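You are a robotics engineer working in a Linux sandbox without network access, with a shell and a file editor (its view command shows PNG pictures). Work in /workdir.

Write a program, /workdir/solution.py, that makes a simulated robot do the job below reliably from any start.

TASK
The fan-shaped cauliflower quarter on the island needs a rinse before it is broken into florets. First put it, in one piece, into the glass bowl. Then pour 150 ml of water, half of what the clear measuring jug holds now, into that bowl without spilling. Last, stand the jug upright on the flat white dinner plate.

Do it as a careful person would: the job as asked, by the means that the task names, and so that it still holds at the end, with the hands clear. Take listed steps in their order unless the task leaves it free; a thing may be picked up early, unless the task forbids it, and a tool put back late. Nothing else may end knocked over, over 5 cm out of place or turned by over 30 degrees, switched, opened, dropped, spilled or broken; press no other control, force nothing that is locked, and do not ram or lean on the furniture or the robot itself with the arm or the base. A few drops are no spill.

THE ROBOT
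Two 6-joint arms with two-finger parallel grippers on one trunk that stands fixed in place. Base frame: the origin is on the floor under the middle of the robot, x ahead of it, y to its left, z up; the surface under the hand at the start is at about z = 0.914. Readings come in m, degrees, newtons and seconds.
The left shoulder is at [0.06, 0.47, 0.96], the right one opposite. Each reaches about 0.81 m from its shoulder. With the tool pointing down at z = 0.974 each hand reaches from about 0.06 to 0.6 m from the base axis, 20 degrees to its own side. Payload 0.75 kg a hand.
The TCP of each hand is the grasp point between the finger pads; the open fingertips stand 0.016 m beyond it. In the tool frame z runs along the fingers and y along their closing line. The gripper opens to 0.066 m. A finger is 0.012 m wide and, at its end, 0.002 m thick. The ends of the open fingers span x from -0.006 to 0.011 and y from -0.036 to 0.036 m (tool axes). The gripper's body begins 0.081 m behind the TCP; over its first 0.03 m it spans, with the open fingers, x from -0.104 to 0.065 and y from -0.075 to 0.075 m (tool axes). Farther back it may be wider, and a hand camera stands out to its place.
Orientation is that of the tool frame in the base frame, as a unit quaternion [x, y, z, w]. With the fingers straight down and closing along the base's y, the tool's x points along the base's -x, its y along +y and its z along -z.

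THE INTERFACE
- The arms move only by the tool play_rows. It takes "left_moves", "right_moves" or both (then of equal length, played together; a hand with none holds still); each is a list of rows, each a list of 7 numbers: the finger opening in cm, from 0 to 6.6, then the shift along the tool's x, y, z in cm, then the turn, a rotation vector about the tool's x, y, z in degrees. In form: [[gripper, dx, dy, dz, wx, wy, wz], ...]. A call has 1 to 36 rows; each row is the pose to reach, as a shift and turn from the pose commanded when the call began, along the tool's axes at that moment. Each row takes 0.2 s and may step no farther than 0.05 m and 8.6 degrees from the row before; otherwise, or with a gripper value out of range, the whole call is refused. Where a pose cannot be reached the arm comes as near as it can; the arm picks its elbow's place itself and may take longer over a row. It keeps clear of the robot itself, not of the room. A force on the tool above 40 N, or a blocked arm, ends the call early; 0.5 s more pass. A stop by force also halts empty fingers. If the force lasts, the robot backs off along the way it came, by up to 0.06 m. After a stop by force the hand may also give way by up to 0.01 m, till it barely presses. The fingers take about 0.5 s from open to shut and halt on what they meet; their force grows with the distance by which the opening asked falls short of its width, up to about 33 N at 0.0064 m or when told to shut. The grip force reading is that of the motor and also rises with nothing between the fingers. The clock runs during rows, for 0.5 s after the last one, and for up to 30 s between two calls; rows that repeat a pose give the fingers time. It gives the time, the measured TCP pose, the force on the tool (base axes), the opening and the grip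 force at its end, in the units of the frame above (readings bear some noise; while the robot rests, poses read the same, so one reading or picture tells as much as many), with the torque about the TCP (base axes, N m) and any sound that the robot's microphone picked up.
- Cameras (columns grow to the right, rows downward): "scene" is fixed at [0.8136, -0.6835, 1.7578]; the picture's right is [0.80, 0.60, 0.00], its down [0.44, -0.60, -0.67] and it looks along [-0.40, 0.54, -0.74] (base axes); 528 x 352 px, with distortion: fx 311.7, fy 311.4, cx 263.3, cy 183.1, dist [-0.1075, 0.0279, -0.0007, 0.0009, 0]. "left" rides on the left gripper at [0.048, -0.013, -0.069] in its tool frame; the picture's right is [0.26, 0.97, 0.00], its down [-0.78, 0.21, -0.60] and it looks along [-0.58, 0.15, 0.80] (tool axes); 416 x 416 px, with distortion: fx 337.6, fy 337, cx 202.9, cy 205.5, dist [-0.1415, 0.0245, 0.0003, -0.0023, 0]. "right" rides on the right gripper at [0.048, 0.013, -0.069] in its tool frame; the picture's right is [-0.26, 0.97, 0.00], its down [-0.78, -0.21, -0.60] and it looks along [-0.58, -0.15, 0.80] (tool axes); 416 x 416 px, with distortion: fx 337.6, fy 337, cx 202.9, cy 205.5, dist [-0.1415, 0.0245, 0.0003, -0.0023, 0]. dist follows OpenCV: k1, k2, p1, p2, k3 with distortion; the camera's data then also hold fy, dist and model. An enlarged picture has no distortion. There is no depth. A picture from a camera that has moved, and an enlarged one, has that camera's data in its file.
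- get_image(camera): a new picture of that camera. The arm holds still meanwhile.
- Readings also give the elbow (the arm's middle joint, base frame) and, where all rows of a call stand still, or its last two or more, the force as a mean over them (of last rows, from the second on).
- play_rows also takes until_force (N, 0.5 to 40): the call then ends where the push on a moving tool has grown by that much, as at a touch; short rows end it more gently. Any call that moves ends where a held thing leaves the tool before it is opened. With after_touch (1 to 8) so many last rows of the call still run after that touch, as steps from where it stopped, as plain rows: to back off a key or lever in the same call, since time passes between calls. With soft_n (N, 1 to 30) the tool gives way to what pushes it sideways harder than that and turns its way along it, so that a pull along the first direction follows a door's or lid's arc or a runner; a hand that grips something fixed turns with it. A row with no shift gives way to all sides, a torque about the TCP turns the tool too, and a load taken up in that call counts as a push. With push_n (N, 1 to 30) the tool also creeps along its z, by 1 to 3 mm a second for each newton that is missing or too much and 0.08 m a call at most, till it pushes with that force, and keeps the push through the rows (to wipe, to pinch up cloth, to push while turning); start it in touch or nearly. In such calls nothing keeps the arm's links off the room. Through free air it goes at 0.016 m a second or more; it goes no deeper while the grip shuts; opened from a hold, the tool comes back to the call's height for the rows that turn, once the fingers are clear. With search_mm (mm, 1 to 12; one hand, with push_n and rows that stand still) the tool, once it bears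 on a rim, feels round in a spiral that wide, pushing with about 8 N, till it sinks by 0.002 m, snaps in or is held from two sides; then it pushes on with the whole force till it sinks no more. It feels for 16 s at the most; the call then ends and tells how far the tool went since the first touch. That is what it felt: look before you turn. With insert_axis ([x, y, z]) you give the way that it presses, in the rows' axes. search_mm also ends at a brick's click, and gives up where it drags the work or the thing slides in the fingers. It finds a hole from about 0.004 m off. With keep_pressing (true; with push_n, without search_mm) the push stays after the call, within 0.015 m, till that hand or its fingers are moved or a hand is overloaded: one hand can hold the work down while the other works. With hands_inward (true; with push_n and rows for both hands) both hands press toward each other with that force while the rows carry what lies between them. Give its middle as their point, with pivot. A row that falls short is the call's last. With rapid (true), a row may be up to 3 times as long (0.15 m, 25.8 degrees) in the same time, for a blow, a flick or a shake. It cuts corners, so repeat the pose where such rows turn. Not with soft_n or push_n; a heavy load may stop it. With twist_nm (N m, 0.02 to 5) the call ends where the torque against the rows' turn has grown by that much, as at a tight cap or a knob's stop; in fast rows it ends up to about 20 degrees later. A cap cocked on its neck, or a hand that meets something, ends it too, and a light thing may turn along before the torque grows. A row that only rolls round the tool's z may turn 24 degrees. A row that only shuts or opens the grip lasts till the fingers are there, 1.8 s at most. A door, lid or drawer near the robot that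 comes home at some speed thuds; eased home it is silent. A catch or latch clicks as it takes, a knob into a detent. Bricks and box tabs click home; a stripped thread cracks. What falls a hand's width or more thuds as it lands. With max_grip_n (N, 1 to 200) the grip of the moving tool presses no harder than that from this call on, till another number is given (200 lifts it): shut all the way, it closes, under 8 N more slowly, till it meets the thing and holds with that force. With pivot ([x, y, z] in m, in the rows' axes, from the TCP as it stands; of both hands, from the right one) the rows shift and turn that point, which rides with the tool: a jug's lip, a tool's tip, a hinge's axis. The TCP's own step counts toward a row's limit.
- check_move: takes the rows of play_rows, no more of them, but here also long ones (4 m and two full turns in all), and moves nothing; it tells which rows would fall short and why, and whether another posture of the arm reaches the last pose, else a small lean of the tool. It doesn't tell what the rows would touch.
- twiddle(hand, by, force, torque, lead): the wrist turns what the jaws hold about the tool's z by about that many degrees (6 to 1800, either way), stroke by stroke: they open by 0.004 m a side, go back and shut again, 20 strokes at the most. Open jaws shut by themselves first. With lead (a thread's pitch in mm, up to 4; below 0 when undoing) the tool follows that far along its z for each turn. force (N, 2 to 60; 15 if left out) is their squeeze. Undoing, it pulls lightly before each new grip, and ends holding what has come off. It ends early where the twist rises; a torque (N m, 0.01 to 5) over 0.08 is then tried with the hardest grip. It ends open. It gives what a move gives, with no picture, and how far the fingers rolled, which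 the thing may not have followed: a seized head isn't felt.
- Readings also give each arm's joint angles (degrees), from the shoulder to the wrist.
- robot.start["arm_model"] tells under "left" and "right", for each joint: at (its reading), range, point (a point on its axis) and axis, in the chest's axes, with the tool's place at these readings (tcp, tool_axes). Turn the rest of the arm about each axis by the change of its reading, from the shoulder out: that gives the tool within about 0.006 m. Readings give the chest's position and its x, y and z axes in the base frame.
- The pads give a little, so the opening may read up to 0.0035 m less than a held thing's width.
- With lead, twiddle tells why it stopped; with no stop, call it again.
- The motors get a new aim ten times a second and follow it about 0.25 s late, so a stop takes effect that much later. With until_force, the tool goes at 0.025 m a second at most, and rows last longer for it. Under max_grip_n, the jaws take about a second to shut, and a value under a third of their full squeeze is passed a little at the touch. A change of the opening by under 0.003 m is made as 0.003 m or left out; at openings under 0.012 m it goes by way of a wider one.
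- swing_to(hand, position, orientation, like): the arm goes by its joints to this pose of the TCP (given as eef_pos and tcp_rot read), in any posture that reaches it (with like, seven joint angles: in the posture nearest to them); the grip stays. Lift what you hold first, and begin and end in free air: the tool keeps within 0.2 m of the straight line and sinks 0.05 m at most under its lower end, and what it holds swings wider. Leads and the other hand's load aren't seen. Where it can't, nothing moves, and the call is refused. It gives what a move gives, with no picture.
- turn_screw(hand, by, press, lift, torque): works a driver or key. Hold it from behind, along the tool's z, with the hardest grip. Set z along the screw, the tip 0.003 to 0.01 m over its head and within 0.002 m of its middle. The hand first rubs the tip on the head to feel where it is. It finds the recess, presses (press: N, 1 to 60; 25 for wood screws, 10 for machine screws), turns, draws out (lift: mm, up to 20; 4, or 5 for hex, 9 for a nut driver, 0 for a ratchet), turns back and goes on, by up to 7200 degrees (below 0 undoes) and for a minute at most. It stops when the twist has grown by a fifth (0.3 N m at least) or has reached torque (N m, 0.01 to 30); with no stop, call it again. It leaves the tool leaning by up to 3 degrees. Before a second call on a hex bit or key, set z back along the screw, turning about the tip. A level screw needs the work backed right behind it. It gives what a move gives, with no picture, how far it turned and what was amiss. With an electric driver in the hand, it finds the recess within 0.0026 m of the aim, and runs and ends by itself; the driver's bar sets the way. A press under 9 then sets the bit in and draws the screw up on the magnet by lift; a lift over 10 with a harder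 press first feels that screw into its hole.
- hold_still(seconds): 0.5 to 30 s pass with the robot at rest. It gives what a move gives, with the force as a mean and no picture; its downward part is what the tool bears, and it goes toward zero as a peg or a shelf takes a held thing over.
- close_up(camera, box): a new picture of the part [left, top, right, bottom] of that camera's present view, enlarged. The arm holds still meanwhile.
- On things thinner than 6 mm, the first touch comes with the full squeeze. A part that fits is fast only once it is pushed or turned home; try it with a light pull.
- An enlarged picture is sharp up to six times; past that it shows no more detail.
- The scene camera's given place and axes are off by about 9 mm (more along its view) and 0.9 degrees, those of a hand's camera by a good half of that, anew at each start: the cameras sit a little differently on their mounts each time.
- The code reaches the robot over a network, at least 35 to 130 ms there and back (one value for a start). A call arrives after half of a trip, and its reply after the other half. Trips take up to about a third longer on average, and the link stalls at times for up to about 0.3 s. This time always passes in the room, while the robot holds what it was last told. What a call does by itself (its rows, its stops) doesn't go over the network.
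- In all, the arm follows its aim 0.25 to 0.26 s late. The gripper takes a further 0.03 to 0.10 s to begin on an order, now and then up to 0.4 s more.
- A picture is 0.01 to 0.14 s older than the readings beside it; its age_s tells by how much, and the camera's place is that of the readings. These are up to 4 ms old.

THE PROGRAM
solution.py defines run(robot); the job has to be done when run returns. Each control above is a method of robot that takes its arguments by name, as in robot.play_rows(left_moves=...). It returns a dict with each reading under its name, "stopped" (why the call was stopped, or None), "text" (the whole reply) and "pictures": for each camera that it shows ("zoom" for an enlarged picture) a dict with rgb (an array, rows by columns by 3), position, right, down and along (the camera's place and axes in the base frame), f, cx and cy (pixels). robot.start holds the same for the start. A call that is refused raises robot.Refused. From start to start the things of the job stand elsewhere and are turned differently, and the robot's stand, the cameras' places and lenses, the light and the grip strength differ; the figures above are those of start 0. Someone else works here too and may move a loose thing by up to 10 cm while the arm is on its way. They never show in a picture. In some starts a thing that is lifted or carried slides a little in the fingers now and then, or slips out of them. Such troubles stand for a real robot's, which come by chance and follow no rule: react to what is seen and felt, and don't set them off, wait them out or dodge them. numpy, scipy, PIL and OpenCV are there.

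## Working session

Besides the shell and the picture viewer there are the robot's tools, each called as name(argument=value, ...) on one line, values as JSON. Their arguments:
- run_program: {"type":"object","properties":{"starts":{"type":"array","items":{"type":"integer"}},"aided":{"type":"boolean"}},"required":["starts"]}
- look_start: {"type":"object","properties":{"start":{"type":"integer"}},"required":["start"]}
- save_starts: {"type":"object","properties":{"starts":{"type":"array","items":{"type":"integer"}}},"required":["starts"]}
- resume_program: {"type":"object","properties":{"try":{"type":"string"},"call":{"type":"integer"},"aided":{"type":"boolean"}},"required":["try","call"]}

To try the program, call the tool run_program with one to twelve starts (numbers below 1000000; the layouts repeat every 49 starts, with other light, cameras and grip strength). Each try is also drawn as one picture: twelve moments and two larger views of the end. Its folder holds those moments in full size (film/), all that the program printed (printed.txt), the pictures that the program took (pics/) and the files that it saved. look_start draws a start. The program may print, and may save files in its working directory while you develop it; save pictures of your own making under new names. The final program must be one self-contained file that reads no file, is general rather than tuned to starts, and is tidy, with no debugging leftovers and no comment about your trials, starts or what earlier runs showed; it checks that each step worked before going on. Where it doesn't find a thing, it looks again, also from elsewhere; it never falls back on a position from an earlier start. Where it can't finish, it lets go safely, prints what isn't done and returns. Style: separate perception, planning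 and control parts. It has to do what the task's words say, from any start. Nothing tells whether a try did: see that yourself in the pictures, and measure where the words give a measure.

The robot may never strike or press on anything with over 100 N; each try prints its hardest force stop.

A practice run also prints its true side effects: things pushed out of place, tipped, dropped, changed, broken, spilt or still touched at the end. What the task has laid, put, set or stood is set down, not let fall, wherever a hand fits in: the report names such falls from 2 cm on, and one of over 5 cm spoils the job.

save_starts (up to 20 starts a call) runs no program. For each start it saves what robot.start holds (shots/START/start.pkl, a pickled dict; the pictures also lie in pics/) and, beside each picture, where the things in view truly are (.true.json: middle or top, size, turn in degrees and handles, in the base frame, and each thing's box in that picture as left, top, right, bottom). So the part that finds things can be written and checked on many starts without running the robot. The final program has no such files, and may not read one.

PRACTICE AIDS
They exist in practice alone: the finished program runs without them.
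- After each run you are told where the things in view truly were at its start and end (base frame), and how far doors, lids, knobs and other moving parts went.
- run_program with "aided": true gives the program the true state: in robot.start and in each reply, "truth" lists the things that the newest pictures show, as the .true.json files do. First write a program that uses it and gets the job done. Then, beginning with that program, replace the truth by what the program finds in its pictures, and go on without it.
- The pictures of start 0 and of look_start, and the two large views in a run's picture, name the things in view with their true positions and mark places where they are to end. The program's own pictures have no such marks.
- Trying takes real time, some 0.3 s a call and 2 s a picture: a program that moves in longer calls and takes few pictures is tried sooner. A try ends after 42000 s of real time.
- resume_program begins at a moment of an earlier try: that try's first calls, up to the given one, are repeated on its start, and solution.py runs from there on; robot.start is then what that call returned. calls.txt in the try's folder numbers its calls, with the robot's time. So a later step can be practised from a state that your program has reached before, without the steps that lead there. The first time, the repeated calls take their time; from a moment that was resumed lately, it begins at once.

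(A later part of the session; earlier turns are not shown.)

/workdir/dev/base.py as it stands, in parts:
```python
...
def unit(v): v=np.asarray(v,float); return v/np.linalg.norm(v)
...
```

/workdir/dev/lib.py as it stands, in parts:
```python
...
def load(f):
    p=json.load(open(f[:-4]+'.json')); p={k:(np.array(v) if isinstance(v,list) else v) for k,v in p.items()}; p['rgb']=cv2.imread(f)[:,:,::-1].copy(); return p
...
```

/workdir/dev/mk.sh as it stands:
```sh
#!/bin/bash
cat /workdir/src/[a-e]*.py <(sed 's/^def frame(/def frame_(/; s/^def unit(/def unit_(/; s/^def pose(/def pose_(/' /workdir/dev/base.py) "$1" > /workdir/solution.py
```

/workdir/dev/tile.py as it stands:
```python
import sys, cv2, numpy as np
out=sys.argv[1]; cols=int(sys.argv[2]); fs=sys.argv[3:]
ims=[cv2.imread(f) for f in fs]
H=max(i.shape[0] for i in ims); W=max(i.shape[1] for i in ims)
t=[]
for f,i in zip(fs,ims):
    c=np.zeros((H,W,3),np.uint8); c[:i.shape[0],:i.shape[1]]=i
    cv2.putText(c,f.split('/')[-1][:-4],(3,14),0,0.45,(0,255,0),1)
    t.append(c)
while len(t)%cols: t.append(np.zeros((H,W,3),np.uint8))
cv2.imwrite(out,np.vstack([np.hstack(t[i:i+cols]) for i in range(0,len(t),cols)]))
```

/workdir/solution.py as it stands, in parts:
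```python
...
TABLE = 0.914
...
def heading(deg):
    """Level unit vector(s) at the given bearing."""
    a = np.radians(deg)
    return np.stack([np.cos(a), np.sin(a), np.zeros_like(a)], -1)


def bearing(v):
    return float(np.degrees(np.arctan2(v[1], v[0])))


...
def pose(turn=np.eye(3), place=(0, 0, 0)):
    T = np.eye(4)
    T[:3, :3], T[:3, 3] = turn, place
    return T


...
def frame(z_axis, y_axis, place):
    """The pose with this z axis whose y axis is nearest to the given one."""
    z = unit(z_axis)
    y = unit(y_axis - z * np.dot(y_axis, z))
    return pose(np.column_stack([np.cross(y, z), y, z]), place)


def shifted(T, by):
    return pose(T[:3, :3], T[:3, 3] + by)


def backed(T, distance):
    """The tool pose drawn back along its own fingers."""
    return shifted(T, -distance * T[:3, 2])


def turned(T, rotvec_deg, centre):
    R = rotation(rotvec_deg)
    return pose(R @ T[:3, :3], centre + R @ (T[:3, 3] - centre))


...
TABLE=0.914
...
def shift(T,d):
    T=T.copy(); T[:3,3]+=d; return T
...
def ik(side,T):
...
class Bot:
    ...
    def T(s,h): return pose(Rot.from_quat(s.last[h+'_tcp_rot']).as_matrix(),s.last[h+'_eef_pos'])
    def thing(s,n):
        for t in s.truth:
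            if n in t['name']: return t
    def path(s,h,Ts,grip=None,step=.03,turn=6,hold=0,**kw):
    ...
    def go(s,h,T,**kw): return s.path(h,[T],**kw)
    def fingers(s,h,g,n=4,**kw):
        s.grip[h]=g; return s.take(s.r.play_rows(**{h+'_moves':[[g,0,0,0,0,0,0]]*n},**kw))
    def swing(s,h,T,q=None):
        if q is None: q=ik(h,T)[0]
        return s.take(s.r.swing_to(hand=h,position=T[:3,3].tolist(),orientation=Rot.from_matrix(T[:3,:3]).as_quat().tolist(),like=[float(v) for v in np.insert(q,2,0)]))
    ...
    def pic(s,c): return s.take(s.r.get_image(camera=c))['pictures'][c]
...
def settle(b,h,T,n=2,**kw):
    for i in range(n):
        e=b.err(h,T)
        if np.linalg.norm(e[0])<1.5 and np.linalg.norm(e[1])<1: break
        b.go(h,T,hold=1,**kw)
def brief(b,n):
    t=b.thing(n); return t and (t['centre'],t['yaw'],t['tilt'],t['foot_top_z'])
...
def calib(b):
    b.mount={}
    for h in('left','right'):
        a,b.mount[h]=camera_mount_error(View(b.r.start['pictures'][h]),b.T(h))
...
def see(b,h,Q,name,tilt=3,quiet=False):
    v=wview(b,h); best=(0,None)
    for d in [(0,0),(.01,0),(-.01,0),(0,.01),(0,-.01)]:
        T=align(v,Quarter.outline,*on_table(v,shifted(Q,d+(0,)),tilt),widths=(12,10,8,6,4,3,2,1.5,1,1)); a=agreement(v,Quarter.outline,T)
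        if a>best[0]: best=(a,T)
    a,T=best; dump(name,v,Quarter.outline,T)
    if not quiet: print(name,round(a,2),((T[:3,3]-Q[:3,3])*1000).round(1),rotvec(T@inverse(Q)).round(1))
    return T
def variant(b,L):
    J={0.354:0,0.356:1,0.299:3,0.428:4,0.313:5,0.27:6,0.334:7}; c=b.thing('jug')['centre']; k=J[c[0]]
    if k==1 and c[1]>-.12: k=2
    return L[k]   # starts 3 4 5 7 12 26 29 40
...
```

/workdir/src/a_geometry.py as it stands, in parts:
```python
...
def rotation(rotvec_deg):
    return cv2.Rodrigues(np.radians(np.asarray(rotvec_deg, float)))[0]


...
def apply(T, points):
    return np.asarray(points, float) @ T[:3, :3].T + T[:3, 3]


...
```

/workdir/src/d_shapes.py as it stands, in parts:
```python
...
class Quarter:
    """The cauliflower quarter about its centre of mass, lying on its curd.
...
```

run_program(starts=[3,4,5,7,12,26,29,40], aided=true)

```text
start 3: the program ran to its end; ended at 81 s after 59 calls; force stops 0; side effects: none; picture: runs/012_start3/film.png
truly, at the start (base frame, m): cored cauliflower quarter middle [0.456, 0.281, 0.976], turned -90.0 degrees; glass bowl middle [0.409, 0.115, 0.961], turned -90.0 degrees; measuring jug middle [0.354, -0.115, 0.986], turned -64.0 degrees; dinner plate middle [0.36, -0.37, 0.926], turned -90.0 degrees; cauliflower floret middle [0.43, 0.331, 0.968], turned -90.0 degrees; cauliflower floret middle [0.415, 0.306, 0.947], turned -90.0 degrees; cauliflower floret middle [0.419, 0.266, 0.943], turned -90.0 degrees; cauliflower floret middle [0.437, 0.247, 0.954], turned -90.0 degrees; cauliflower floret middle [0.475, 0.279, 0.942], turned -90.0 degrees; cauliflower floret middle [0.485, 0.263, 0.968], turned -90.0 degrees
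truly, at the end (base frame, m): cored cauliflower quarter middle [0.427, 0.341, 0.976], turned -86.0 degrees; glass bowl middle [0.409, 0.115, 0.961], turned -90.0 degrees; measuring jug middle [0.354, -0.115, 0.986], turned -64.0 degrees; dinner plate middle [0.36, -0.37, 0.926], turned -90.0 degrees; cauliflower floret middle [0.397, 0.39, 0.968], turned -86.0 degrees; cauliflower floret middle [0.384, 0.364, 0.947], turned -86.0 degrees; cauliflower floret middle [0.429, 0.376, 0.947], turned -86.0 degrees; cauliflower floret middle [0.457, 0.325, 0.968], turned -86.0 degrees; cauliflower floret middle [0.391, 0.324, 0.943], turned -86.0 degrees; cauliflower floret middle [0.446, 0.341, 0.942], turned -86.0 degrees; cauliflower floret middle [0.411, 0.306, 0.954], turned -86.0 degrees
STOP stopped in row 5 (left hand): the held thing left the tool; the comman
TRIAL (45, 0.056, 0.005, 6, 85, 0, 17.7) [(38.8, 7.3)] [16.4] FAIL 0
TRIAL (45, 0.056, 0.005, 6, 85, 0, 17.7) [(47.3, 4.0)] [43.7, 42.3, 42.3, 40.9] OK 83
STOP stopped in row 6 (left hand): the held thing left the tool; the comman
TRIAL (45, 0.056, 0.005, 6, 85, 0, 17.7) [(43.7, 8.4), (43.0, 1.8), (43.0, 2.0), (38.5, 6.1), (38.5, 6.1)] [20.3] FAIL 0

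start 4: the program ran to its end; ended at 108 s after 65 calls; force stops 0; side effects: floret a2 was pushed out of place; floret a2 came off; picture: runs/012_start4/film.png
truly, at the start (base frame, m): cored cauliflower quarter middle [0.456, 0.281, 0.976], turned -90.0 degrees; glass bowl middle [0.369, 0.095, 0.961], turned 97.0 degrees; measuring jug middle [0.356, -0.133, 0.986], turned -92.0 degrees; dinner plate middle [0.36, -0.37, 0.926], turned -90.0 degrees; cauliflower floret middle [0.43, 0.331, 0.968], turned -90.0 degrees; cauliflower floret middle [0.415, 0.306, 0.947], turned -90.0 degrees; cauliflower floret middle [0.419, 0.266, 0.943], turned -90.0 degrees; cauliflower floret middle [0.437, 0.247, 0.954], turned -90.0 degrees; cauliflower floret middle [0.485, 0.263, 0.968], turned -90.0 degrees
truly, at the end (base frame, m): cored cauliflower quarter middle [0.339, 0.329, 0.975], turned -116.0 degrees; glass bowl middle [0.369, 0.095, 0.961], turned 97.0 degrees; measuring jug middle [0.356, -0.133, 0.986], turned -92.0 degrees; dinner plate middle [0.36, -0.37, 0.926], turned -90.0 degrees; cauliflower floret middle [0.337, 0.386, 0.974], turned -116.0 degrees; cauliflower floret middle [0.293, 0.44, 0.934], turned -83.0 degrees; cauliflower floret middle [0.358, 0.362, 0.95], turned -116.0 degrees; cauliflower floret middle [0.299, 0.336, 0.943], turned -116.0 degrees; cauliflower floret middle [0.307, 0.31, 0.95], turned -116.0 degrees; cauliflower floret middle [0.357, 0.302, 0.963], turned -116.0 degrees; cauliflower leaf middle [0.286, 0.309, 0.939], turned -116.0 degrees; cauliflower crumb middle [0.654, -0.327, 0.994], turned -90.0 degrees
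STOP stopped in row 8 (left hand): the held thing left the tool; the comman
TRIAL (45, 0.053, 0.005, 6, 85, 0, 17.7) [(42.9, 4.2)] [22.4] FAIL 0
TRIAL (45, 0.053, 0.005, 6, 85, 0, 17.7) [(46.1, 6.6)] [45.1, 45.1, 45.1, 45.1] OK 83
STOP stopped in row 13 (left hand): the held thing left the tool; the comma
TRIAL (45, 0.053, 0.005, 6, 85, 0, 17.7) [(59.5, 1.2), (52.5, 1.6), (48.0, 1.7), (43.5, 6.0), (43.5, 5.5)] [43.5, 43.5, 43.5, 43.5] OK 83

start 5: the program ran to its end; ended at 89 s after 61 calls; force stops 0; side effects: none; picture: runs/012_start5/film.png
truly, at the start (base frame, m): cored cauliflower quarter middle [0.456, 0.281, 0.976], turned -90.0 degrees; glass bowl middle [0.434, 0.086, 0.961], turned 96.0 degrees; measuring jug middle [0.356, -0.109, 0.986], turned 2.0 degrees; dinner plate middle [0.36, -0.37, 0.926], turned -90.0 degrees; cauliflower floret middle [0.43, 0.331, 0.968], turned -90.0 degrees; cauliflower floret middle [0.415, 0.306, 0.947], turned -90.0 degrees; cauliflower floret middle [0.46, 0.316, 0.947], turned -90.0 degrees; cauliflower floret middle [0.419, 0.266, 0.943], turned -90.0 degrees; cauliflower floret middle [0.437, 0.247, 0.954], turned -90.0 degrees; cauliflower floret middle [0.475, 0.279, 0.942], turned -90.0 degrees; cauliflower floret middle [0.485, 0.263, 0.968], turned -90.0 degrees
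truly, at the end (base frame, m): cored cauliflower quarter middle [0.397, 0.348, 0.976], turned -64.0 degrees; glass bowl middle [0.434, 0.086, 0.961], turned 96.0 degrees; measuring jug middle [0.356, -0.109, 0.986], turned 2.0 degrees; dinner plate middle [0.36, -0.37, 0.926], turned -90.0 degrees; cauliflower floret middle [0.351, 0.381, 0.968], turned -64.0 degrees; cauliflower floret middle [0.349, 0.352, 0.947], turned -64.0 degrees; cauliflower floret middle [0.385, 0.381, 0.947], turned -64.0 degrees; cauliflower floret middle [0.431, 0.345, 0.968], turned -64.0 degrees; cauliflower floret middle [0.37, 0.318, 0.943], turned -64.0 degrees; cauliflower floret middle [0.415, 0.355, 0.942], turned -64.0 degrees; cauliflower floret middle [0.395, 0.309, 0.954], turned -64.0 degrees
STOP stopped in row 6 (left hand): the held thing left the tool; the comman
TRIAL (45, 0.05, 0.005, 6, 85, 0, 17.7) [(44.0, 3.2)] [24.1] FAIL 0
STOP stopped in row 6 (left hand): the held thing left the tool; the comman
TRIAL (45, 0.05, 0.005, 6, 85, 0, 17.7) [(47.1, 2.7)] [46.2, 42.7, 41.8, 26.4] FAIL 5
TRIAL (45, 0.05, 0.005, 6, 85, 0, 17.7) [(35.0, 1.5), (31.5, 1.9), (13.3, 2.4), (0.0, 5.6), (0.0, 6.0)] [0.0] FAIL 0

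start 7: the program ran to its end; ended at 67 s after 41 calls; force stops 0; side effects: floret a5 on the floor; floret a5 came off; floret a6 came off; picture: runs/012_start7/film.png
truly, at the start (base frame, m): cored cauliflower quarter middle [0.456, 0.281, 0.976], turned -90.0 degrees; glass bowl middle [0.409, 0.115, 0.961], turned -90.0 degrees; measuring jug middle [0.299, -0.109, 0.986], turned -37.0 degrees; dinner plate middle [0.36, -0.37, 0.926], turned -90.0 degrees; cauliflower floret middle [0.43, 0.331, 0.968], turned -90.0 degrees; cauliflower floret middle [0.415, 0.306, 0.947], turned -90.0 degrees; cauliflower floret middle [0.46, 0.316, 0.947], turned -90.0 degrees; cauliflower floret middle [0.437, 0.247, 0.954], turned -90.0 degrees; cauliflower floret middle [0.475, 0.279, 0.942], turned -90.0 degrees; cauliflower floret middle [0.485, 0.263, 0.968], turned -90.0 degrees; cauliflower crumb middle [0.654, -0.327, 0.994], turned -90.0 degrees
truly, at the end (base frame, m): cored cauliflower quarter middle [0.44, 0.312, 0.961], turned -77.0 degrees; glass bowl middle [0.409, 0.115, 0.961], turned -90.0 degrees; measuring jug middle [0.299, -0.109, 0.986], turned -37.0 degrees; dinner plate middle [0.36, -0.37, 0.926], turned -90.0 degrees; cauliflower floret middle [0.402, 0.355, 0.963], turned -77.0 degrees; cauliflower floret middle [0.386, 0.326, 0.951], turned -77.0 degrees; cauliflower floret middle [0.451, 0.361, 0.933], turned -105.0 degrees; cauliflower floret middle [0.397, 0.286, 0.946], turned -77.0 degrees; cauliflower floret middle [0.467, 0.299, 0.943], turned -77.0 degrees; cauliflower floret middle [0.422, 0.273, 0.949], turned -77.0 degrees; cauliflower leaf middle [0.404, 0.257, 0.947], turned -77.0 degrees; cauliflower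 crumb middle [0.654, -0.327, 0.994], turned -90.0 degrees
STOP stopped in row 4 (left hand): the held thing left the tool; the comman
TRIAL (30, 0.054, 0.008, 6, 85, 0, 17.7) [(44.8, 3.7)] [42.9, 41.8, 15.5] FAIL 0
TRIAL (30, 0.054, 0.008, 6, 85, 0, 17.7) [(47.0, 4.6)] [44.0, 42.9, 41.8, 41.8] OK 85

start 12: the program ran to its end; ended at 23 s after 20 calls; force stops 0; side effects: none; picture: runs/012_start12/film.png
truly, at the start (base frame, m): cored cauliflower quarter middle [0.456, 0.281, 0.976], turned -90.0 degrees; glass bowl middle [0.409, 0.115, 0.961], turned -90.0 degrees; measuring jug middle [0.428, -0.078, 0.986], turned 10.0 degrees; dinner plate middle [0.36, -0.37, 0.926], turned -90.0 degrees; cauliflower floret middle [0.43, 0.331, 0.968], turned -90.0 degrees; cauliflower floret middle [0.415, 0.306, 0.947], turned -90.0 degrees; cauliflower floret middle [0.46, 0.316, 0.947], turned -90.0 degrees; cauliflower floret middle [0.419, 0.266, 0.943], turned -90.0 degrees; cauliflower floret middle [0.437, 0.247, 0.954], turned -90.0 degrees; cauliflower floret middle [0.475, 0.279, 0.942], turned -90.0 degrees; cauliflower floret middle [0.485, 0.263, 0.968], turned -90.0 degrees
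truly, at the end (base frame, m): cored cauliflower quarter middle [0.46, 0.244, 0.967], turned -103.0 degrees; glass bowl middle [0.409, 0.115, 0.961], turned -90.0 degrees; measuring jug middle [0.428, -0.078, 0.986], turned 10.0 degrees; dinner plate middle [0.36, -0.37, 0.926], turned -90.0 degrees; cauliflower floret middle [0.44, 0.28, 1.007], turned -103.0 degrees; cauliflower floret middle [0.417, 0.277, 0.98], turned -103.0 degrees; cauliflower floret middle [0.461, 0.289, 0.974], turned -103.0 degrees; cauliflower floret middle [0.414, 0.255, 0.946], turned -103.0 degrees; cauliflower floret middle [0.469, 0.271, 0.94], turned -103.0 degrees; cauliflower floret middle [0.432, 0.237, 0.933], turned -103.0 degrees; cauliflower floret middle [0.483, 0.242, 0.94], turned -103.0 degrees
TRIAL (60, 0.055, 0.002, 6, 85, 0, 17.7) [(45.1, 3.9)] [43.0, 42.3, 42.0, 42.0] OK 50

start 26: the program ran to its end; ended at 78 s after 56 calls; force stops 0; side effects: none; picture: runs/012_start26/film.png
truly, at the start (base frame, m): cored cauliflower quarter middle [0.456, 0.281, 0.976], turned -90.0 degrees; glass bowl middle [0.409, 0.115, 0.961], turned -90.0 degrees; measuring jug middle [0.313, -0.098, 0.986], turned 30.0 degrees; dinner plate middle [0.342, -0.342, 0.926], turned -180.0 degrees; cauliflower floret middle [0.43, 0.331, 0.968], turned -90.0 degrees; cauliflower floret middle [0.415, 0.306, 0.947], turned -90.0 degrees; cauliflower floret middle [0.46, 0.316, 0.947], turned -90.0 degrees; cauliflower floret middle [0.419, 0.266, 0.943], turned -90.0 degrees; cauliflower floret middle [0.437, 0.247, 0.954], turned -90.0 degrees; cauliflower floret middle [0.475, 0.279, 0.942], turned -90.0 degrees; cauliflower floret middle [0.485, 0.263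, 0.968], turned -90.0 degrees; cauliflower crumb middle [0.654, -0.327, 0.994], turned -90.0 degrees
truly, at the end (base frame, m): cored cauliflower quarter middle [0.483, 0.247, 0.98], turned -88.0 degrees; glass bowl middle [0.411, 0.114, 0.961], turned -92.0 degrees; measuring jug middle [0.313, -0.098, 0.986], turned 30.0 degrees; dinner plate middle [0.342, -0.342, 0.926], turned -180.0 degrees; cauliflower floret middle [0.456, 0.291, 0.956], turned -88.0 degrees; cauliflower floret middle [0.514, 0.229, 0.979], turned -88.0 degrees; cauliflower floret middle [0.468, 0.207, 0.967], turned -88.0 degrees; cauliflower floret middle [0.443, 0.261, 0.943], turned -88.0 degrees; cauliflower floret middle [0.488, 0.272, 0.942], turned -88.0 degrees; cauliflower floret middle [0.449, 0.221, 0.95], turned -88.0 degrees; cauliflower floret middle [0.505, 0.237, 0.949], turned -88.0 degrees; cauliflower crumb middle [0.654, -0.327, 0.994], turned -90.0 degrees
STOP stopped in row 6 (left hand): the held thing left the tool; the comman
TRIAL (45, 0.053, 0.005, 3, 85, 0, 17.7) [(31.0, 1.2)] [0.0] FAIL 2
STOP stopped in row 6 (left hand): the held thing left the tool; the comman
TRIAL (45, 0.053, 0.005, 3, 85, 0, 17.7) [(30.4, 4.8)] [0.0] FAIL 0
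TRIAL (45, 0.053, 0.005, 3, 85, 0, 17.7) [(39.7, 0.7), (30.4, 1.2), (9.3, 2.9), (0.0, 25.1), (0.0, 25.7)] [0.0] FAIL 16

start 29: the program ran to its end; ended at 36 s after 21 calls; force stops 0; side effects: floret a2 was pushed out of place; floret a2 came off; floret a3 came off; picture: runs/012_start29/film.png
truly, at the start (base frame, m): cored cauliflower quarter middle [0.456, 0.281, 0.976], turned -90.0 degrees; glass bowl middle [0.409, 0.115, 0.961], turned -90.0 degrees; measuring jug middle [0.27, -0.122, 0.986], turned 104.0 degrees; dinner plate middle [0.36, -0.37, 0.926], turned -90.0 degrees; cauliflower floret middle [0.43, 0.331, 0.968], turned -90.0 degrees; cauliflower floret middle [0.415, 0.306, 0.947], turned -90.0 degrees; cauliflower floret middle [0.419, 0.266, 0.943], turned -90.0 degrees; cauliflower floret middle [0.437, 0.247, 0.954], turned -90.0 degrees; cauliflower floret middle [0.485, 0.263, 0.968], turned -90.0 degrees; cauliflower crumb middle [0.654, -0.327, 0.994], turned -90.0 degrees
truly, at the end (base frame, m): cored cauliflower quarter middle [0.445, 0.283, 0.972], turned -97.0 degrees; glass bowl middle [0.409, 0.115, 0.961], turned -90.0 degrees; measuring jug middle [0.27, -0.122, 0.986], turned 104.0 degrees; dinner plate middle [0.36, -0.37, 0.926], turned -90.0 degrees; cauliflower floret middle [0.425, 0.336, 0.971], turned -96.0 degrees; cauliflower floret middle [0.442, 0.316, 0.941], turned -97.0 degrees; cauliflower floret middle [0.394, 0.273, 0.954], turned -93.0 degrees; cauliflower floret middle [0.45, 0.278, 0.934], turned -95.0 degrees; cauliflower floret middle [0.415, 0.252, 0.961], turned -97.0 degrees; cauliflower floret middle [0.466, 0.261, 0.955], turned -97.0 degrees; cauliflower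 leaf middle [0.392, 0.243, 0.958], turned -97.0 degrees
TRIAL (45, 0.053, 0.005, 12, 85, 0, 17.7) [(42.9, 9.9)] [42.7, 39.4, 38.6, 38.6] OK 80

start 40: the program ran to its end; ended at 29 s after 18 calls; force stops 0; side effects: none; picture: runs/012_start40/film.png
truly, at the start (base frame, m): cored cauliflower quarter middle [0.456, 0.281, 0.976], turned -90.0 degrees; glass bowl middle [0.446, 0.094, 0.961], turned 87.0 degrees; measuring jug middle [0.334, -0.128, 0.986], turned -168.0 degrees; dinner plate middle [0.36, -0.37, 0.926], turned -90.0 degrees; cauliflower floret middle [0.43, 0.331, 0.968], turned -90.0 degrees; cauliflower floret middle [0.415, 0.306, 0.947], turned -90.0 degrees; cauliflower floret middle [0.419, 0.266, 0.943], turned -90.0 degrees; cauliflower floret middle [0.437, 0.247, 0.954], turned -90.0 degrees; cauliflower floret middle [0.475, 0.279, 0.942], turned -90.0 degrees; cauliflower floret middle [0.485, 0.263, 0.968], turned -90.0 degrees
truly, at the end (base frame, m): cored cauliflower quarter middle [0.438, 0.3, 0.967], turned -102.0 degrees; glass bowl middle [0.446, 0.094, 0.961], turned 87.0 degrees; measuring jug middle [0.334, -0.128, 0.986], turned -168.0 degrees; dinner plate middle [0.36, -0.37, 0.926], turned -90.0 degrees; cauliflower floret middle [0.417, 0.336, 1.007], turned -102.0 degrees; cauliflower floret middle [0.394, 0.333, 0.98], turned -102.0 degrees; cauliflower floret middle [0.439, 0.345, 0.974], turned -102.0 degrees; cauliflower floret middle [0.391, 0.311, 0.946], turned -102.0 degrees; cauliflower floret middle [0.461, 0.298, 0.94], turned -102.0 degrees; cauliflower floret middle [0.409, 0.292, 0.933], turned -102.0 degrees
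STOP stopped in row 18 (left hand): the held thing left the tool; the comma
TRIAL (45, 0.053, 0.005, 6, 0, 0, 17.7) [(46.8, 5.0)] [46.3, 46.2, 24.9] FAIL 53
```

```bash
cd /workdir; cat runs/012_start29/calls.txt | cut -c1-110 | tail -12; python3 dev/tile.py view/a.png 5 runs/012_start29/pics/0[012][1-9]_left.png runs/012_start29/pics/0[12]0_left.png runs/012_start4/pics/0[456]*_left.png 2>&1 | tail -1; ls runs/012_start29/pics/*.png runs/012_start4/pics/*.png | xargs -n1 basename | tr '\n' ' '
python3 - <<'E'
exec(open('dev/lib.py').read())
A=np.array([[0.456, 0.281, 0.976],[0.43, 0.331, 0.968],[0.415, 0.306, 0.947],[0.46, 0.316, 0.947],[0.419, 0.266, 0.943],[0.437, 0.247, 0.954],[0.475, 0.279, 0.942],[0.485, 0.263, 0.968]])
B=np.array([[0.46, 0.244, 0.967],[0.44, 0.28, 1.007],[0.417, 0.277, 0.98],[0.461, 0.289, 0.974],[0.414, 0.255, 0.946],[0.432, 0.237, 0.933],[0.469, 0.271, 0.94],[0.483, 0.242, 0.94]])
com=A[0]+[-.009,.008,-.024]
print(((A-com)*1000).round())
r,s=Rotation.align_vectors(B-B.mean(0),A-A.mean(0)); R=r.as_matrix(); print(r.as_rotvec(degrees=True),s,'up in body',R[2],'com',B.mean(0)+R@(com-A.mean(0)), 'T normal',R@Quarter.NORMALS[2])
from scipy.spatial import ConvexHull
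P=np.load('dev/surf.npz')['P']-[-.009,.008,.038]
# height function minima
N=unit(np.random.default_rng(0).normal(size=(20000,3))); H=ConvexHull(P); V=P[H.vertices]; h=-(N@V.T).min(1)
from scipy.spatial import cKDTree
t=cKDTree(N); nb=t.query(N,40)[1]
for i in np.where(h<=h[nb].min(1))[0]: print('up',N[i].round(2),'h',round(h[i]*1000,1),'tilt',round(np.degrees(np.arccos(N[i,2]))))
for a in range(-30,100,6):
    n=Rotation.from_rotvec(unit(np.cross(Z,R[2]))*np.radians(a)).apply(Z); print(a,round(-(V@n).min()*1000,1),end=' | ')
E
```

```text
10 12.1 s play_rows
11 12.2 s get_image
12 15.3 s play_rows
13 18.4 s play_rows
14 20.0 s play_rows
15 22.4 s play_rows
16 22.5 s get_image
17 26.1 s play_rows
18 32.4 s play_rows
19 34.9 s play_rows
20 36.0 s play_rows
21 36.1 s get_image
AttributeError: 'NoneType' object has no attribute 'shape'
000_left.png 000_right.png 000_scene.png 003_left.png 008_left.png 013_left.png 019_left.png 026_left.png 000_left.png 000_right.png 000_scene.png 003_left.png 008_left.png 015_left.png 018_left.png 023_scene.png 026_left.png 031_left.png 036_left.png 042_left.png 049_left.png 051_left.png 055_left.png 061_left.png 067_left.png 074_left.png 081_left.png [[  9.  -8.  24.]
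 [-17.  42.  16.]
 [-32.  17.  -5.]
 [ 13.  27.  -5.]
 [-28. -23.  -9.]
 [-10. -42.   2.]
 [ 28. -10. -10.]
 [ 38. -26.  16.]]
[50.067 18.181 -0.617] 0.00147801310171751 up in body [-0.278  0.752  0.598] com [0.446 0.266 0.961] T normal [ 0.078 -0.821  0.566]
up [ 0.24  0.11 -0.97] h 34.8 tilt 165
up [-0.17  0.85  0.5 ] h 45.3 tilt 60
up [ 0.01 -0.    1.  ] h 38.2 tilt 1
up [-0.28  0.86  0.43] h 45.3 tilt 65
up [-0.7  -0.53 -0.48] h 40.3 tilt 119
-30 42.7 | -24 41.8 | -18 41.4 | -12 40.7 | -6 39.6 | 0 38.0 | 6 40.7 | 12 43.0 | 18 44.8 | 24 46.1 | 30 46.9 | 36 47.5 | 42 47.8 | 48 47.6 | 54 46.9 | 60 46.1 | 66 45.4 | 72 47.4 | 78 49.5 | 84 51.9 | 90 53.7 | 96 55.4 | 
```

View /workdir/runs/012_start29/film.png

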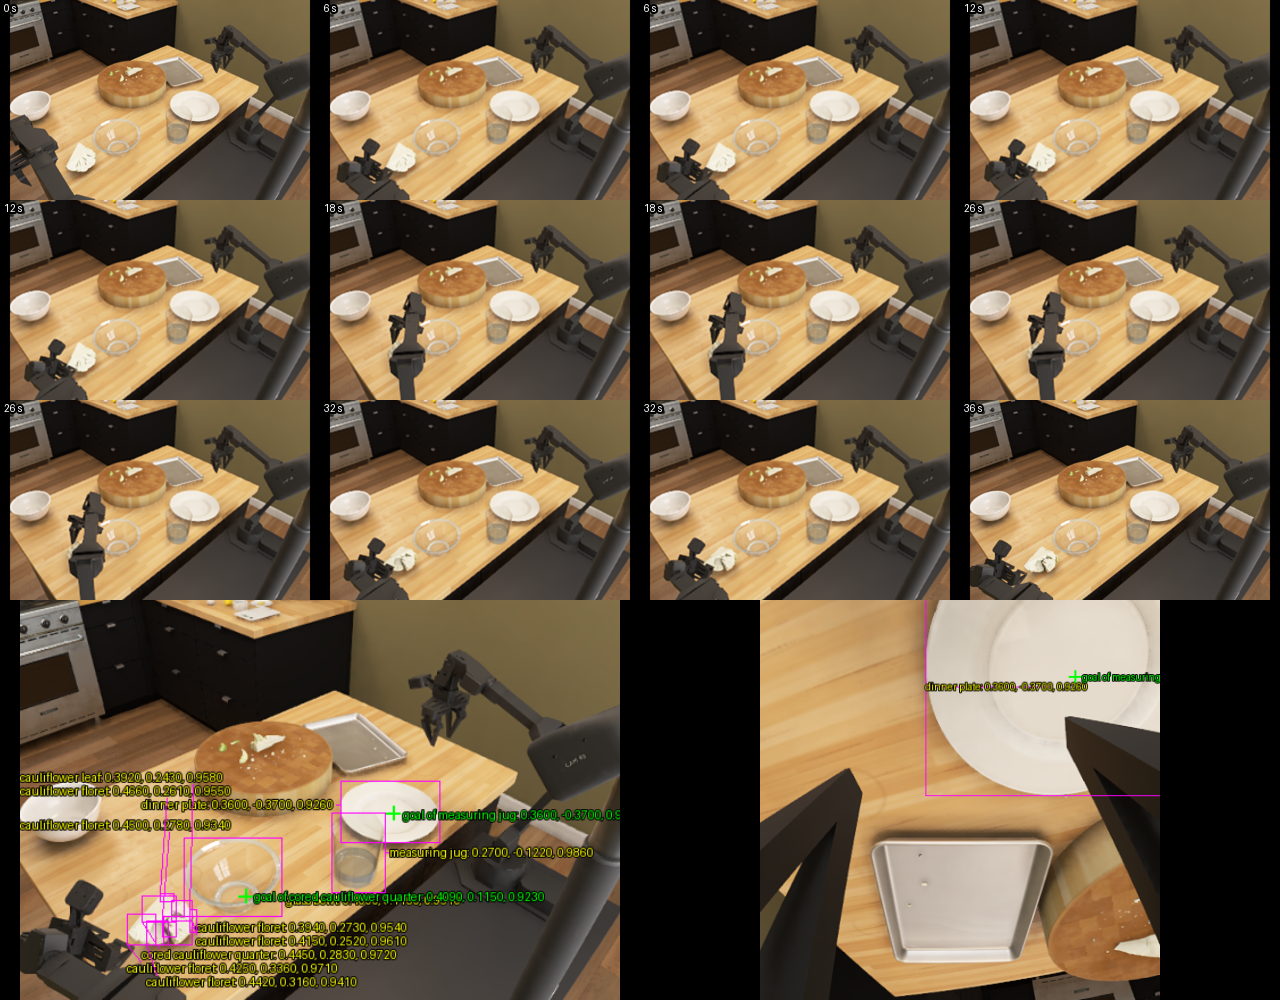

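```bash
cd /workdir
python3 dev/tile.py view/a.png 4 runs/012_start29/pics/0{13,19,26}_left.png runs/012_start4/pics/0{42,49,61,67,74}_left.png
```

```text
(no output)
```

View /workdir/view/a.png

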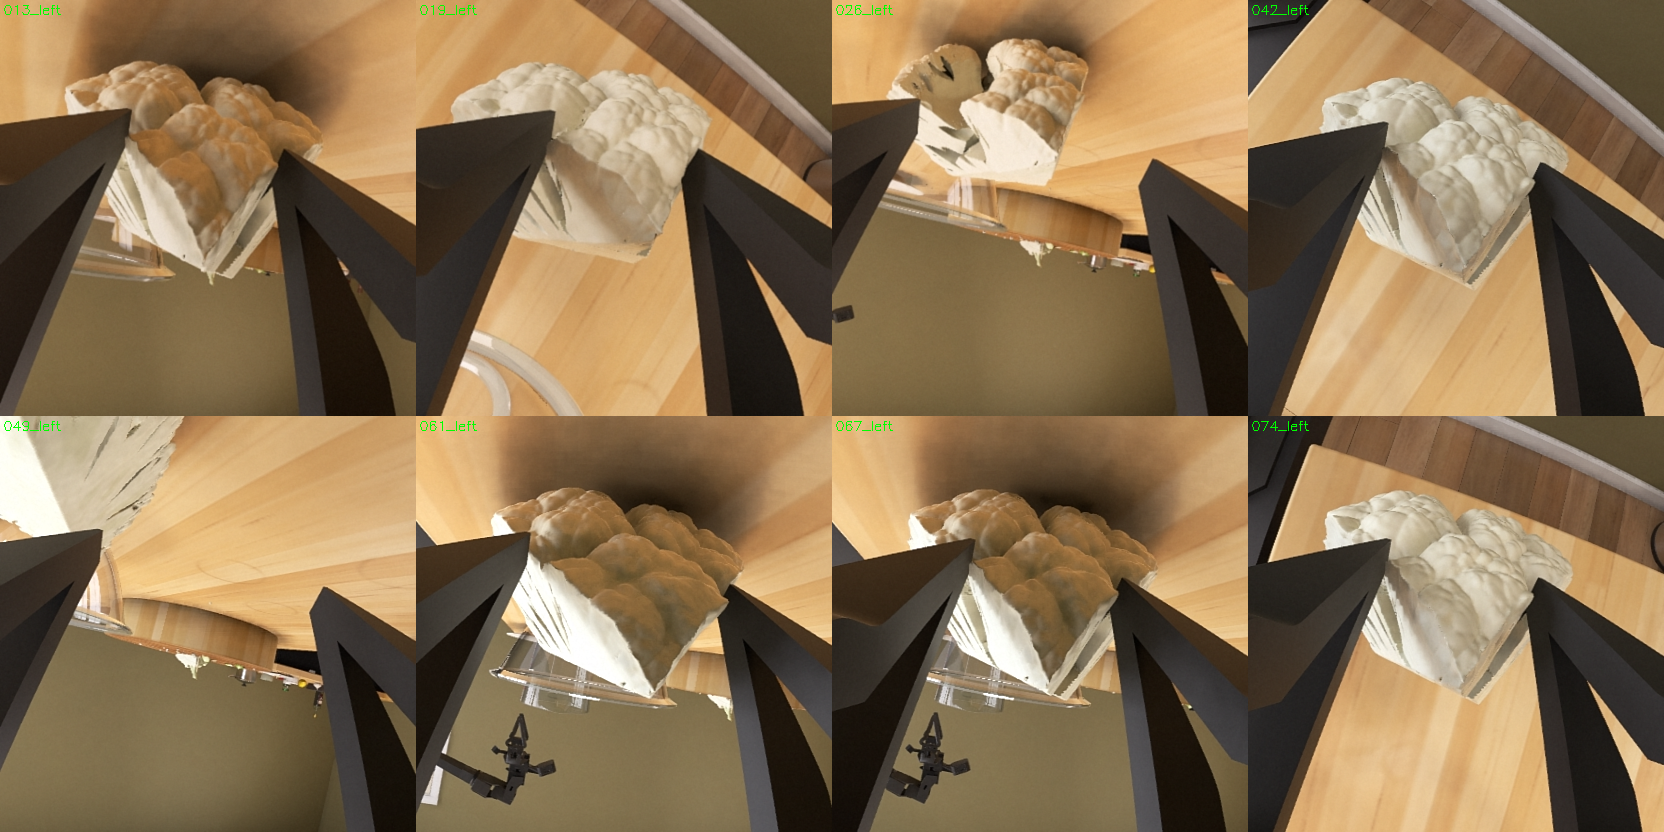

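```bash
cd /workdir; python3 - <<'E'
exec(open('dev/lib.py').read())
d=np.load('dev/hull.npz'); S=d['S']
n=Quarter.NORMALS[2]; c=unit([.952,.304,0]); e=unit(np.cross(n,c)); c=np.cross(e,n); com=np.array([-.009,.008,.038]); print(c,e,n)
es=np.arange(.072,-.062,-.006); cs=np.arange(-.048,.05,.004); ts=np.arange(-.06,.05,.0003)
print('   ',' '.join('%3d'%round(x*1000) for x in cs))
for x in es:
    row=[]
    for y in cs:
        P=com+x*e+y*c+ts[:,None]*n
        v=ndimage.map_coordinates(S,((P-[-.08,-.07,0])/.0015).T,order=1,mode='nearest')
        m=(v<0)&(P[:,2]>0)
        row.append('%3d'%round((.0335-ts[m].min())*1000) if m.any() else '  .')
    print('%3d'%round(x*1000),' '.join(row))
print('T corners',(Quarter.RIMS[0][[0,-1]]@np.array([c,e,n]).T*1000).round(),(Quarter.RIMS[1][-1]@np.array([c,e,n]).T*1000).round())
F=np.array([[-17,42,16],[-32,17,-5],[13,27,-5],[-28,-23,-9],[-10,-42,2],[28,-10,-10],[38,-26,16]]); print((F@np.array([c,e,n]).T).round())
R=rotation([50.07,18.18,-.6]); print('pose2 c,e,n',R@c,R@e,R@n)
E
```

```text
[0.935 0.291 0.201] [-0.304  0.952  0.034] [-0.181 -0.093  0.979]
    -48 -44 -40 -36 -32 -28 -24 -20 -16 -12  -8  -4   0   4   8  12  16  20  24  28  32  36  40  44  48
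 72   .   .   .   .   .   .   .   .   .  15  18  15  11  18  25  21   .   .   .   .   .   .   .   .   .
 66   .   .   .   .   .   .   .  17  22  25  30  30  32  33  33  33  32   .   .   .   .   .   .   .   .
 60   .   .   .   .   .   .  22  27  31  36  37  39  40  41  40  35  30   .   .   .   .   .   .   .   .
 54   .   .   .   .   .  27  28  34  37  39  41  43  45  46  46  42  39  36  30   .   .   .   .   .   .
 48   .   .   .  30  39  40  43  39  44  48  49  49  48  49  50  51  47  42  39  35   .   .   .   .   .
 42   .   .  36  39  45  46  48  51  52  53  54  55  57  57  58  58  57  57  55  51  39   .   .   .   .
 36  36  41  45  48  51  54  56  57  57  58  59  60  61  62  63  63  63  63  62  58  52   .   .   .   .
 30  42  48  53  55  57  59  60  60  59  61  64  66  66  67  68  67  66  67  60  55  50  44   .   .   .
 24  46  51  56  59  60  63  63  62  60  64  67  69  69  70  71  70  69  68  63  59  55  51  48   .   .
 18  49  51  55  59  62  64  63  64  62  66  69  71  72  72  72  71  71  71  71  69  66  64  58   .   .
 12  49  51  54  56  58  61  64  66  63  68  70  72  72  73  72  73  73  71  70  68  67  65  60  55   .
  6  51  54  55  57  61  63  66  67  65  70  71  72  72  73  74  74  72  71  69  69  66  63  57  50   .
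  0  51  55  57  60  61  63  67  68  67  70  70  71  72  73  74  73  71  70  69  66  64  64  60  59  56
 -6  52  55  58  61  63  65  67  68  68  69  70  71  72  73  73  72  71  69  66  65  65  63  60  60  59
-12  52  55  58  62  64  66  67  68  69  69  70  71  72  72  73  71  69  66  67  66  66  62  62  61  58
-18  53  56  58  61  63  66  66  67  68  69  70  71  72  72  71  69  68  68  68  66  63  63  61  58  51
-24  51  54  57  60  62  65  66  67  68  69  70  70  71  71  69  69  69  69  67  65  64  61  60  49  47
-30  48  50  51  53  55  57  58  61  63  65  67  69  71  70  71  70  69  67  66  64  62  61  60  57  52
-36  37  42  45  47  49  51  53  55  57  59  61  63  64  65  65  63  63  63  62  49  49  50  51  52  50
-42   .  32  34  36  37  37  39  40  42  44  46  48  50  51  39  39  40  42  42  42  38  38  39  39  36
-48   .   .  20  22  24  26  27  29  30  29  30  31  32  31  31  28  28  29  28  28  28  29  30  30  12
-54   .   .   .   .   .   .   .   .   .   .   .   .   .   .   .   .   .   .   .   .   .   .   .   .   .
-60   .   .   .   .   .   .   .   .   .   .   .   .   .   .   .   .   .   .   .   .   .   .   .   .   .
T corners [[ 44. -43.  33.]
 [  6.  74.  33.]] [-19. -49.  33.]
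[[ -0.  46.  15.]
 [-26.  26.  -1.]
 [ 19.  22. -10.]
 [-35. -14.  -2.]
 [-21. -37.   8.]
 [ 21. -18. -14.]
 [ 31. -36.  11.]]
pose2 c,e,n [0.986 0.149 0.079] [-0.149  0.552  0.821] [ 0.078 -0.821  0.566]
```

```bash
cd /workdir; cat > dev/q.py <<'E'
R2=rotation([50.07,18.18,-.6]); CORE=np.array([.009,-.008,.024])
def Qtruth(b):
    t=b.thing('quarter')
    if t is None: return None,None
    if t['tilt']<6: R=rotation(Z*(t['yaw']+90)); k=1
    elif 45<t['tilt']<62: R=rotation(Z*(t['yaw']-bearing(R2@-Y)))@R2; k=2
    else: return None,None
    return pose(R,np.array(t['centre'])-R@CORE),k
def rolled(Q,axis,angles):
    out=[]; prev=0
    for a in angles:
        P=apply(Q,Quarter.POINTS); low=P[P[:,2]<P[:,2].min()+.002].mean(0)
        Q=turned(Q,axis*(a-prev),low); Q=shifted(Q,Z*(TABLE-apply(Q,Quarter.POINTS)[:,2].min())); prev=a; out.append(Q)
    return out
def tip(b,h,Q,kind,first,top=48):
    c=heading(19); e=np.cross(Z,c); el=30
    a=-e*np.cos(np.radians(el))-Z*np.sin(np.radians(el))
    if kind=='cradle':
        gapw=2.6; p=.002*c+.058*e-.002*Z; g=frame(a,c,p)@pose(place=(-.0026,0,-.016))
    else:
        gapw=6.6; p=.002*c+.056*e-.008*Z; g=frame(a,np.cross(c,a)*-1,p)@pose(place=(-.0026,-.033,-.016))
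        if g[2,1]<0: g=frame(a,np.cross(c,a),p)
        g=frame(a,Z,p)@pose(place=(-.0026,.033,-.016))
    pre=backed(Q@g,.06)
    if first: b.swing(h,shift(pre,[0,0,.04]))
    b.go(h,pre,grip=6.6); Q=see(b,h,Q,'t1',quiet=True)
    G=Q@g; b.go(h,backed(G,.012),grip=gapw,step=.015); settle(b,h,backed(G,.012))
    P=[pose(G[:3,:3],G[:3,3]+apply(O,p)-apply(Q,p)) for O in rolled(Q,Q[:3,:3]@c,np.arange(0,top+1,3))]
    b.path(h,P,step=.006,hold=3); b.pic(h); t1=brief(b,'quarter')
    b.go(h,shifted(P[-1],Q[:3,:3]@(e*.05)+Z*.02),step=.008,hold=3); b.pic(h)
    print('TIP',kind,t1,brief(b,'quarter'))
def deep(b,h,Q,cc,ee,F,side,k=0):
    n=Quarter.NORMALS[2]; e=unit(np.cross(n,heading(17.7))); c=np.cross(e,n)
    g=frame(-e,n*side,cc*c+ee*e+(.0335-.0315)*n)@pose(place=(-.0026,0,-.016))
    pre=backed(Q@g,.08)
    if not ik(h,pre) or not ik(h,Q@g): print('noreach'); return
    b.grip[h]=6.6; b.go(h,shifted(b.T(h),Z*.04)); b.swing(h,pre); b.go(h,pre); Q=see(b,h,Q,f'd{k}a')
    pre=backed(Q@g,.035); b.go(h,pre,step=.015); settle(b,h,pre); Q=see(b,h,Q,f'd{k}b')
    G=Q@g; b.go(h,backed(G,.003),step=.005); settle(b,h,G,2); see(b,h,Q,f'd{k}c',quiet=True); t0=brief(b,'quarter')
    b.fingers(h,0,8,max_grip_n=F); w=(b.last[h+'_gripper_width'],b.last[h+'_grip_force']); b.pic(h); t1=brief(b,'quarter')
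    top=shifted(G,Z*.05); W=[]; ok=True
    for path,kw in(([top],dict(step=.005,hold=2)),([shifted(top,(-.08,.05,.0)),top],dict(step=.025,hold=3)),([turned(top,top[:3,2]*80*side,top[:3,3]),top],dict(hold=3))):
        r=b.path(h,path,**kw); W.append(round(r[h+'_gripper_width']*1000,1))
        if r['stopped'] or W[-1]<25: ok=False; break
    b.pic(h); print('DEEP',(cc,ee,F,side),t0[1:3],t1[1:3],w,W,'OK' if ok else 'FAIL',brief(b,'quarter')[:3])
    b.go(h,shifted(G,Z*.008),step=.005); b.fingers(h,6.6,4); b.go(h,backed(b.T(h),.08),step=.008); b.pic(h)
E
cat > dev/e8.py <<'E'
def run(robot):
    b=Bot(robot); h='left'; calib(b)
    kind,cc,ee,F,side=variant(b,[('cradle',-.008,.030,7,1),('cradle',-.008,.030,7,-1),('cradle',-.012,.024,7,1),('cradle',-.004,.034,7,-1),('finger',-.012,.018,7,-1),('finger',-.008,.026,5,1),('finger',-.016,.020,7,1),('finger',-.008,.030,10,-1)])
    for k in range(2):
        Q,p=Qtruth(b)
        if p==1: tip(b,h,Q,kind,k==0); Q,p=Qtruth(b)
        if p==2: deep(b,h,Q,cc,ee,F,side,k)
        break
E
cat dev/q.py dev/e8.py > /tmp/e.py; dev/mk.sh /tmp/e.py; python3 -c "
exec(open('solution.py').read()); print(bearing(R2@-Y))"
```

```text
-102.07656856903832
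```

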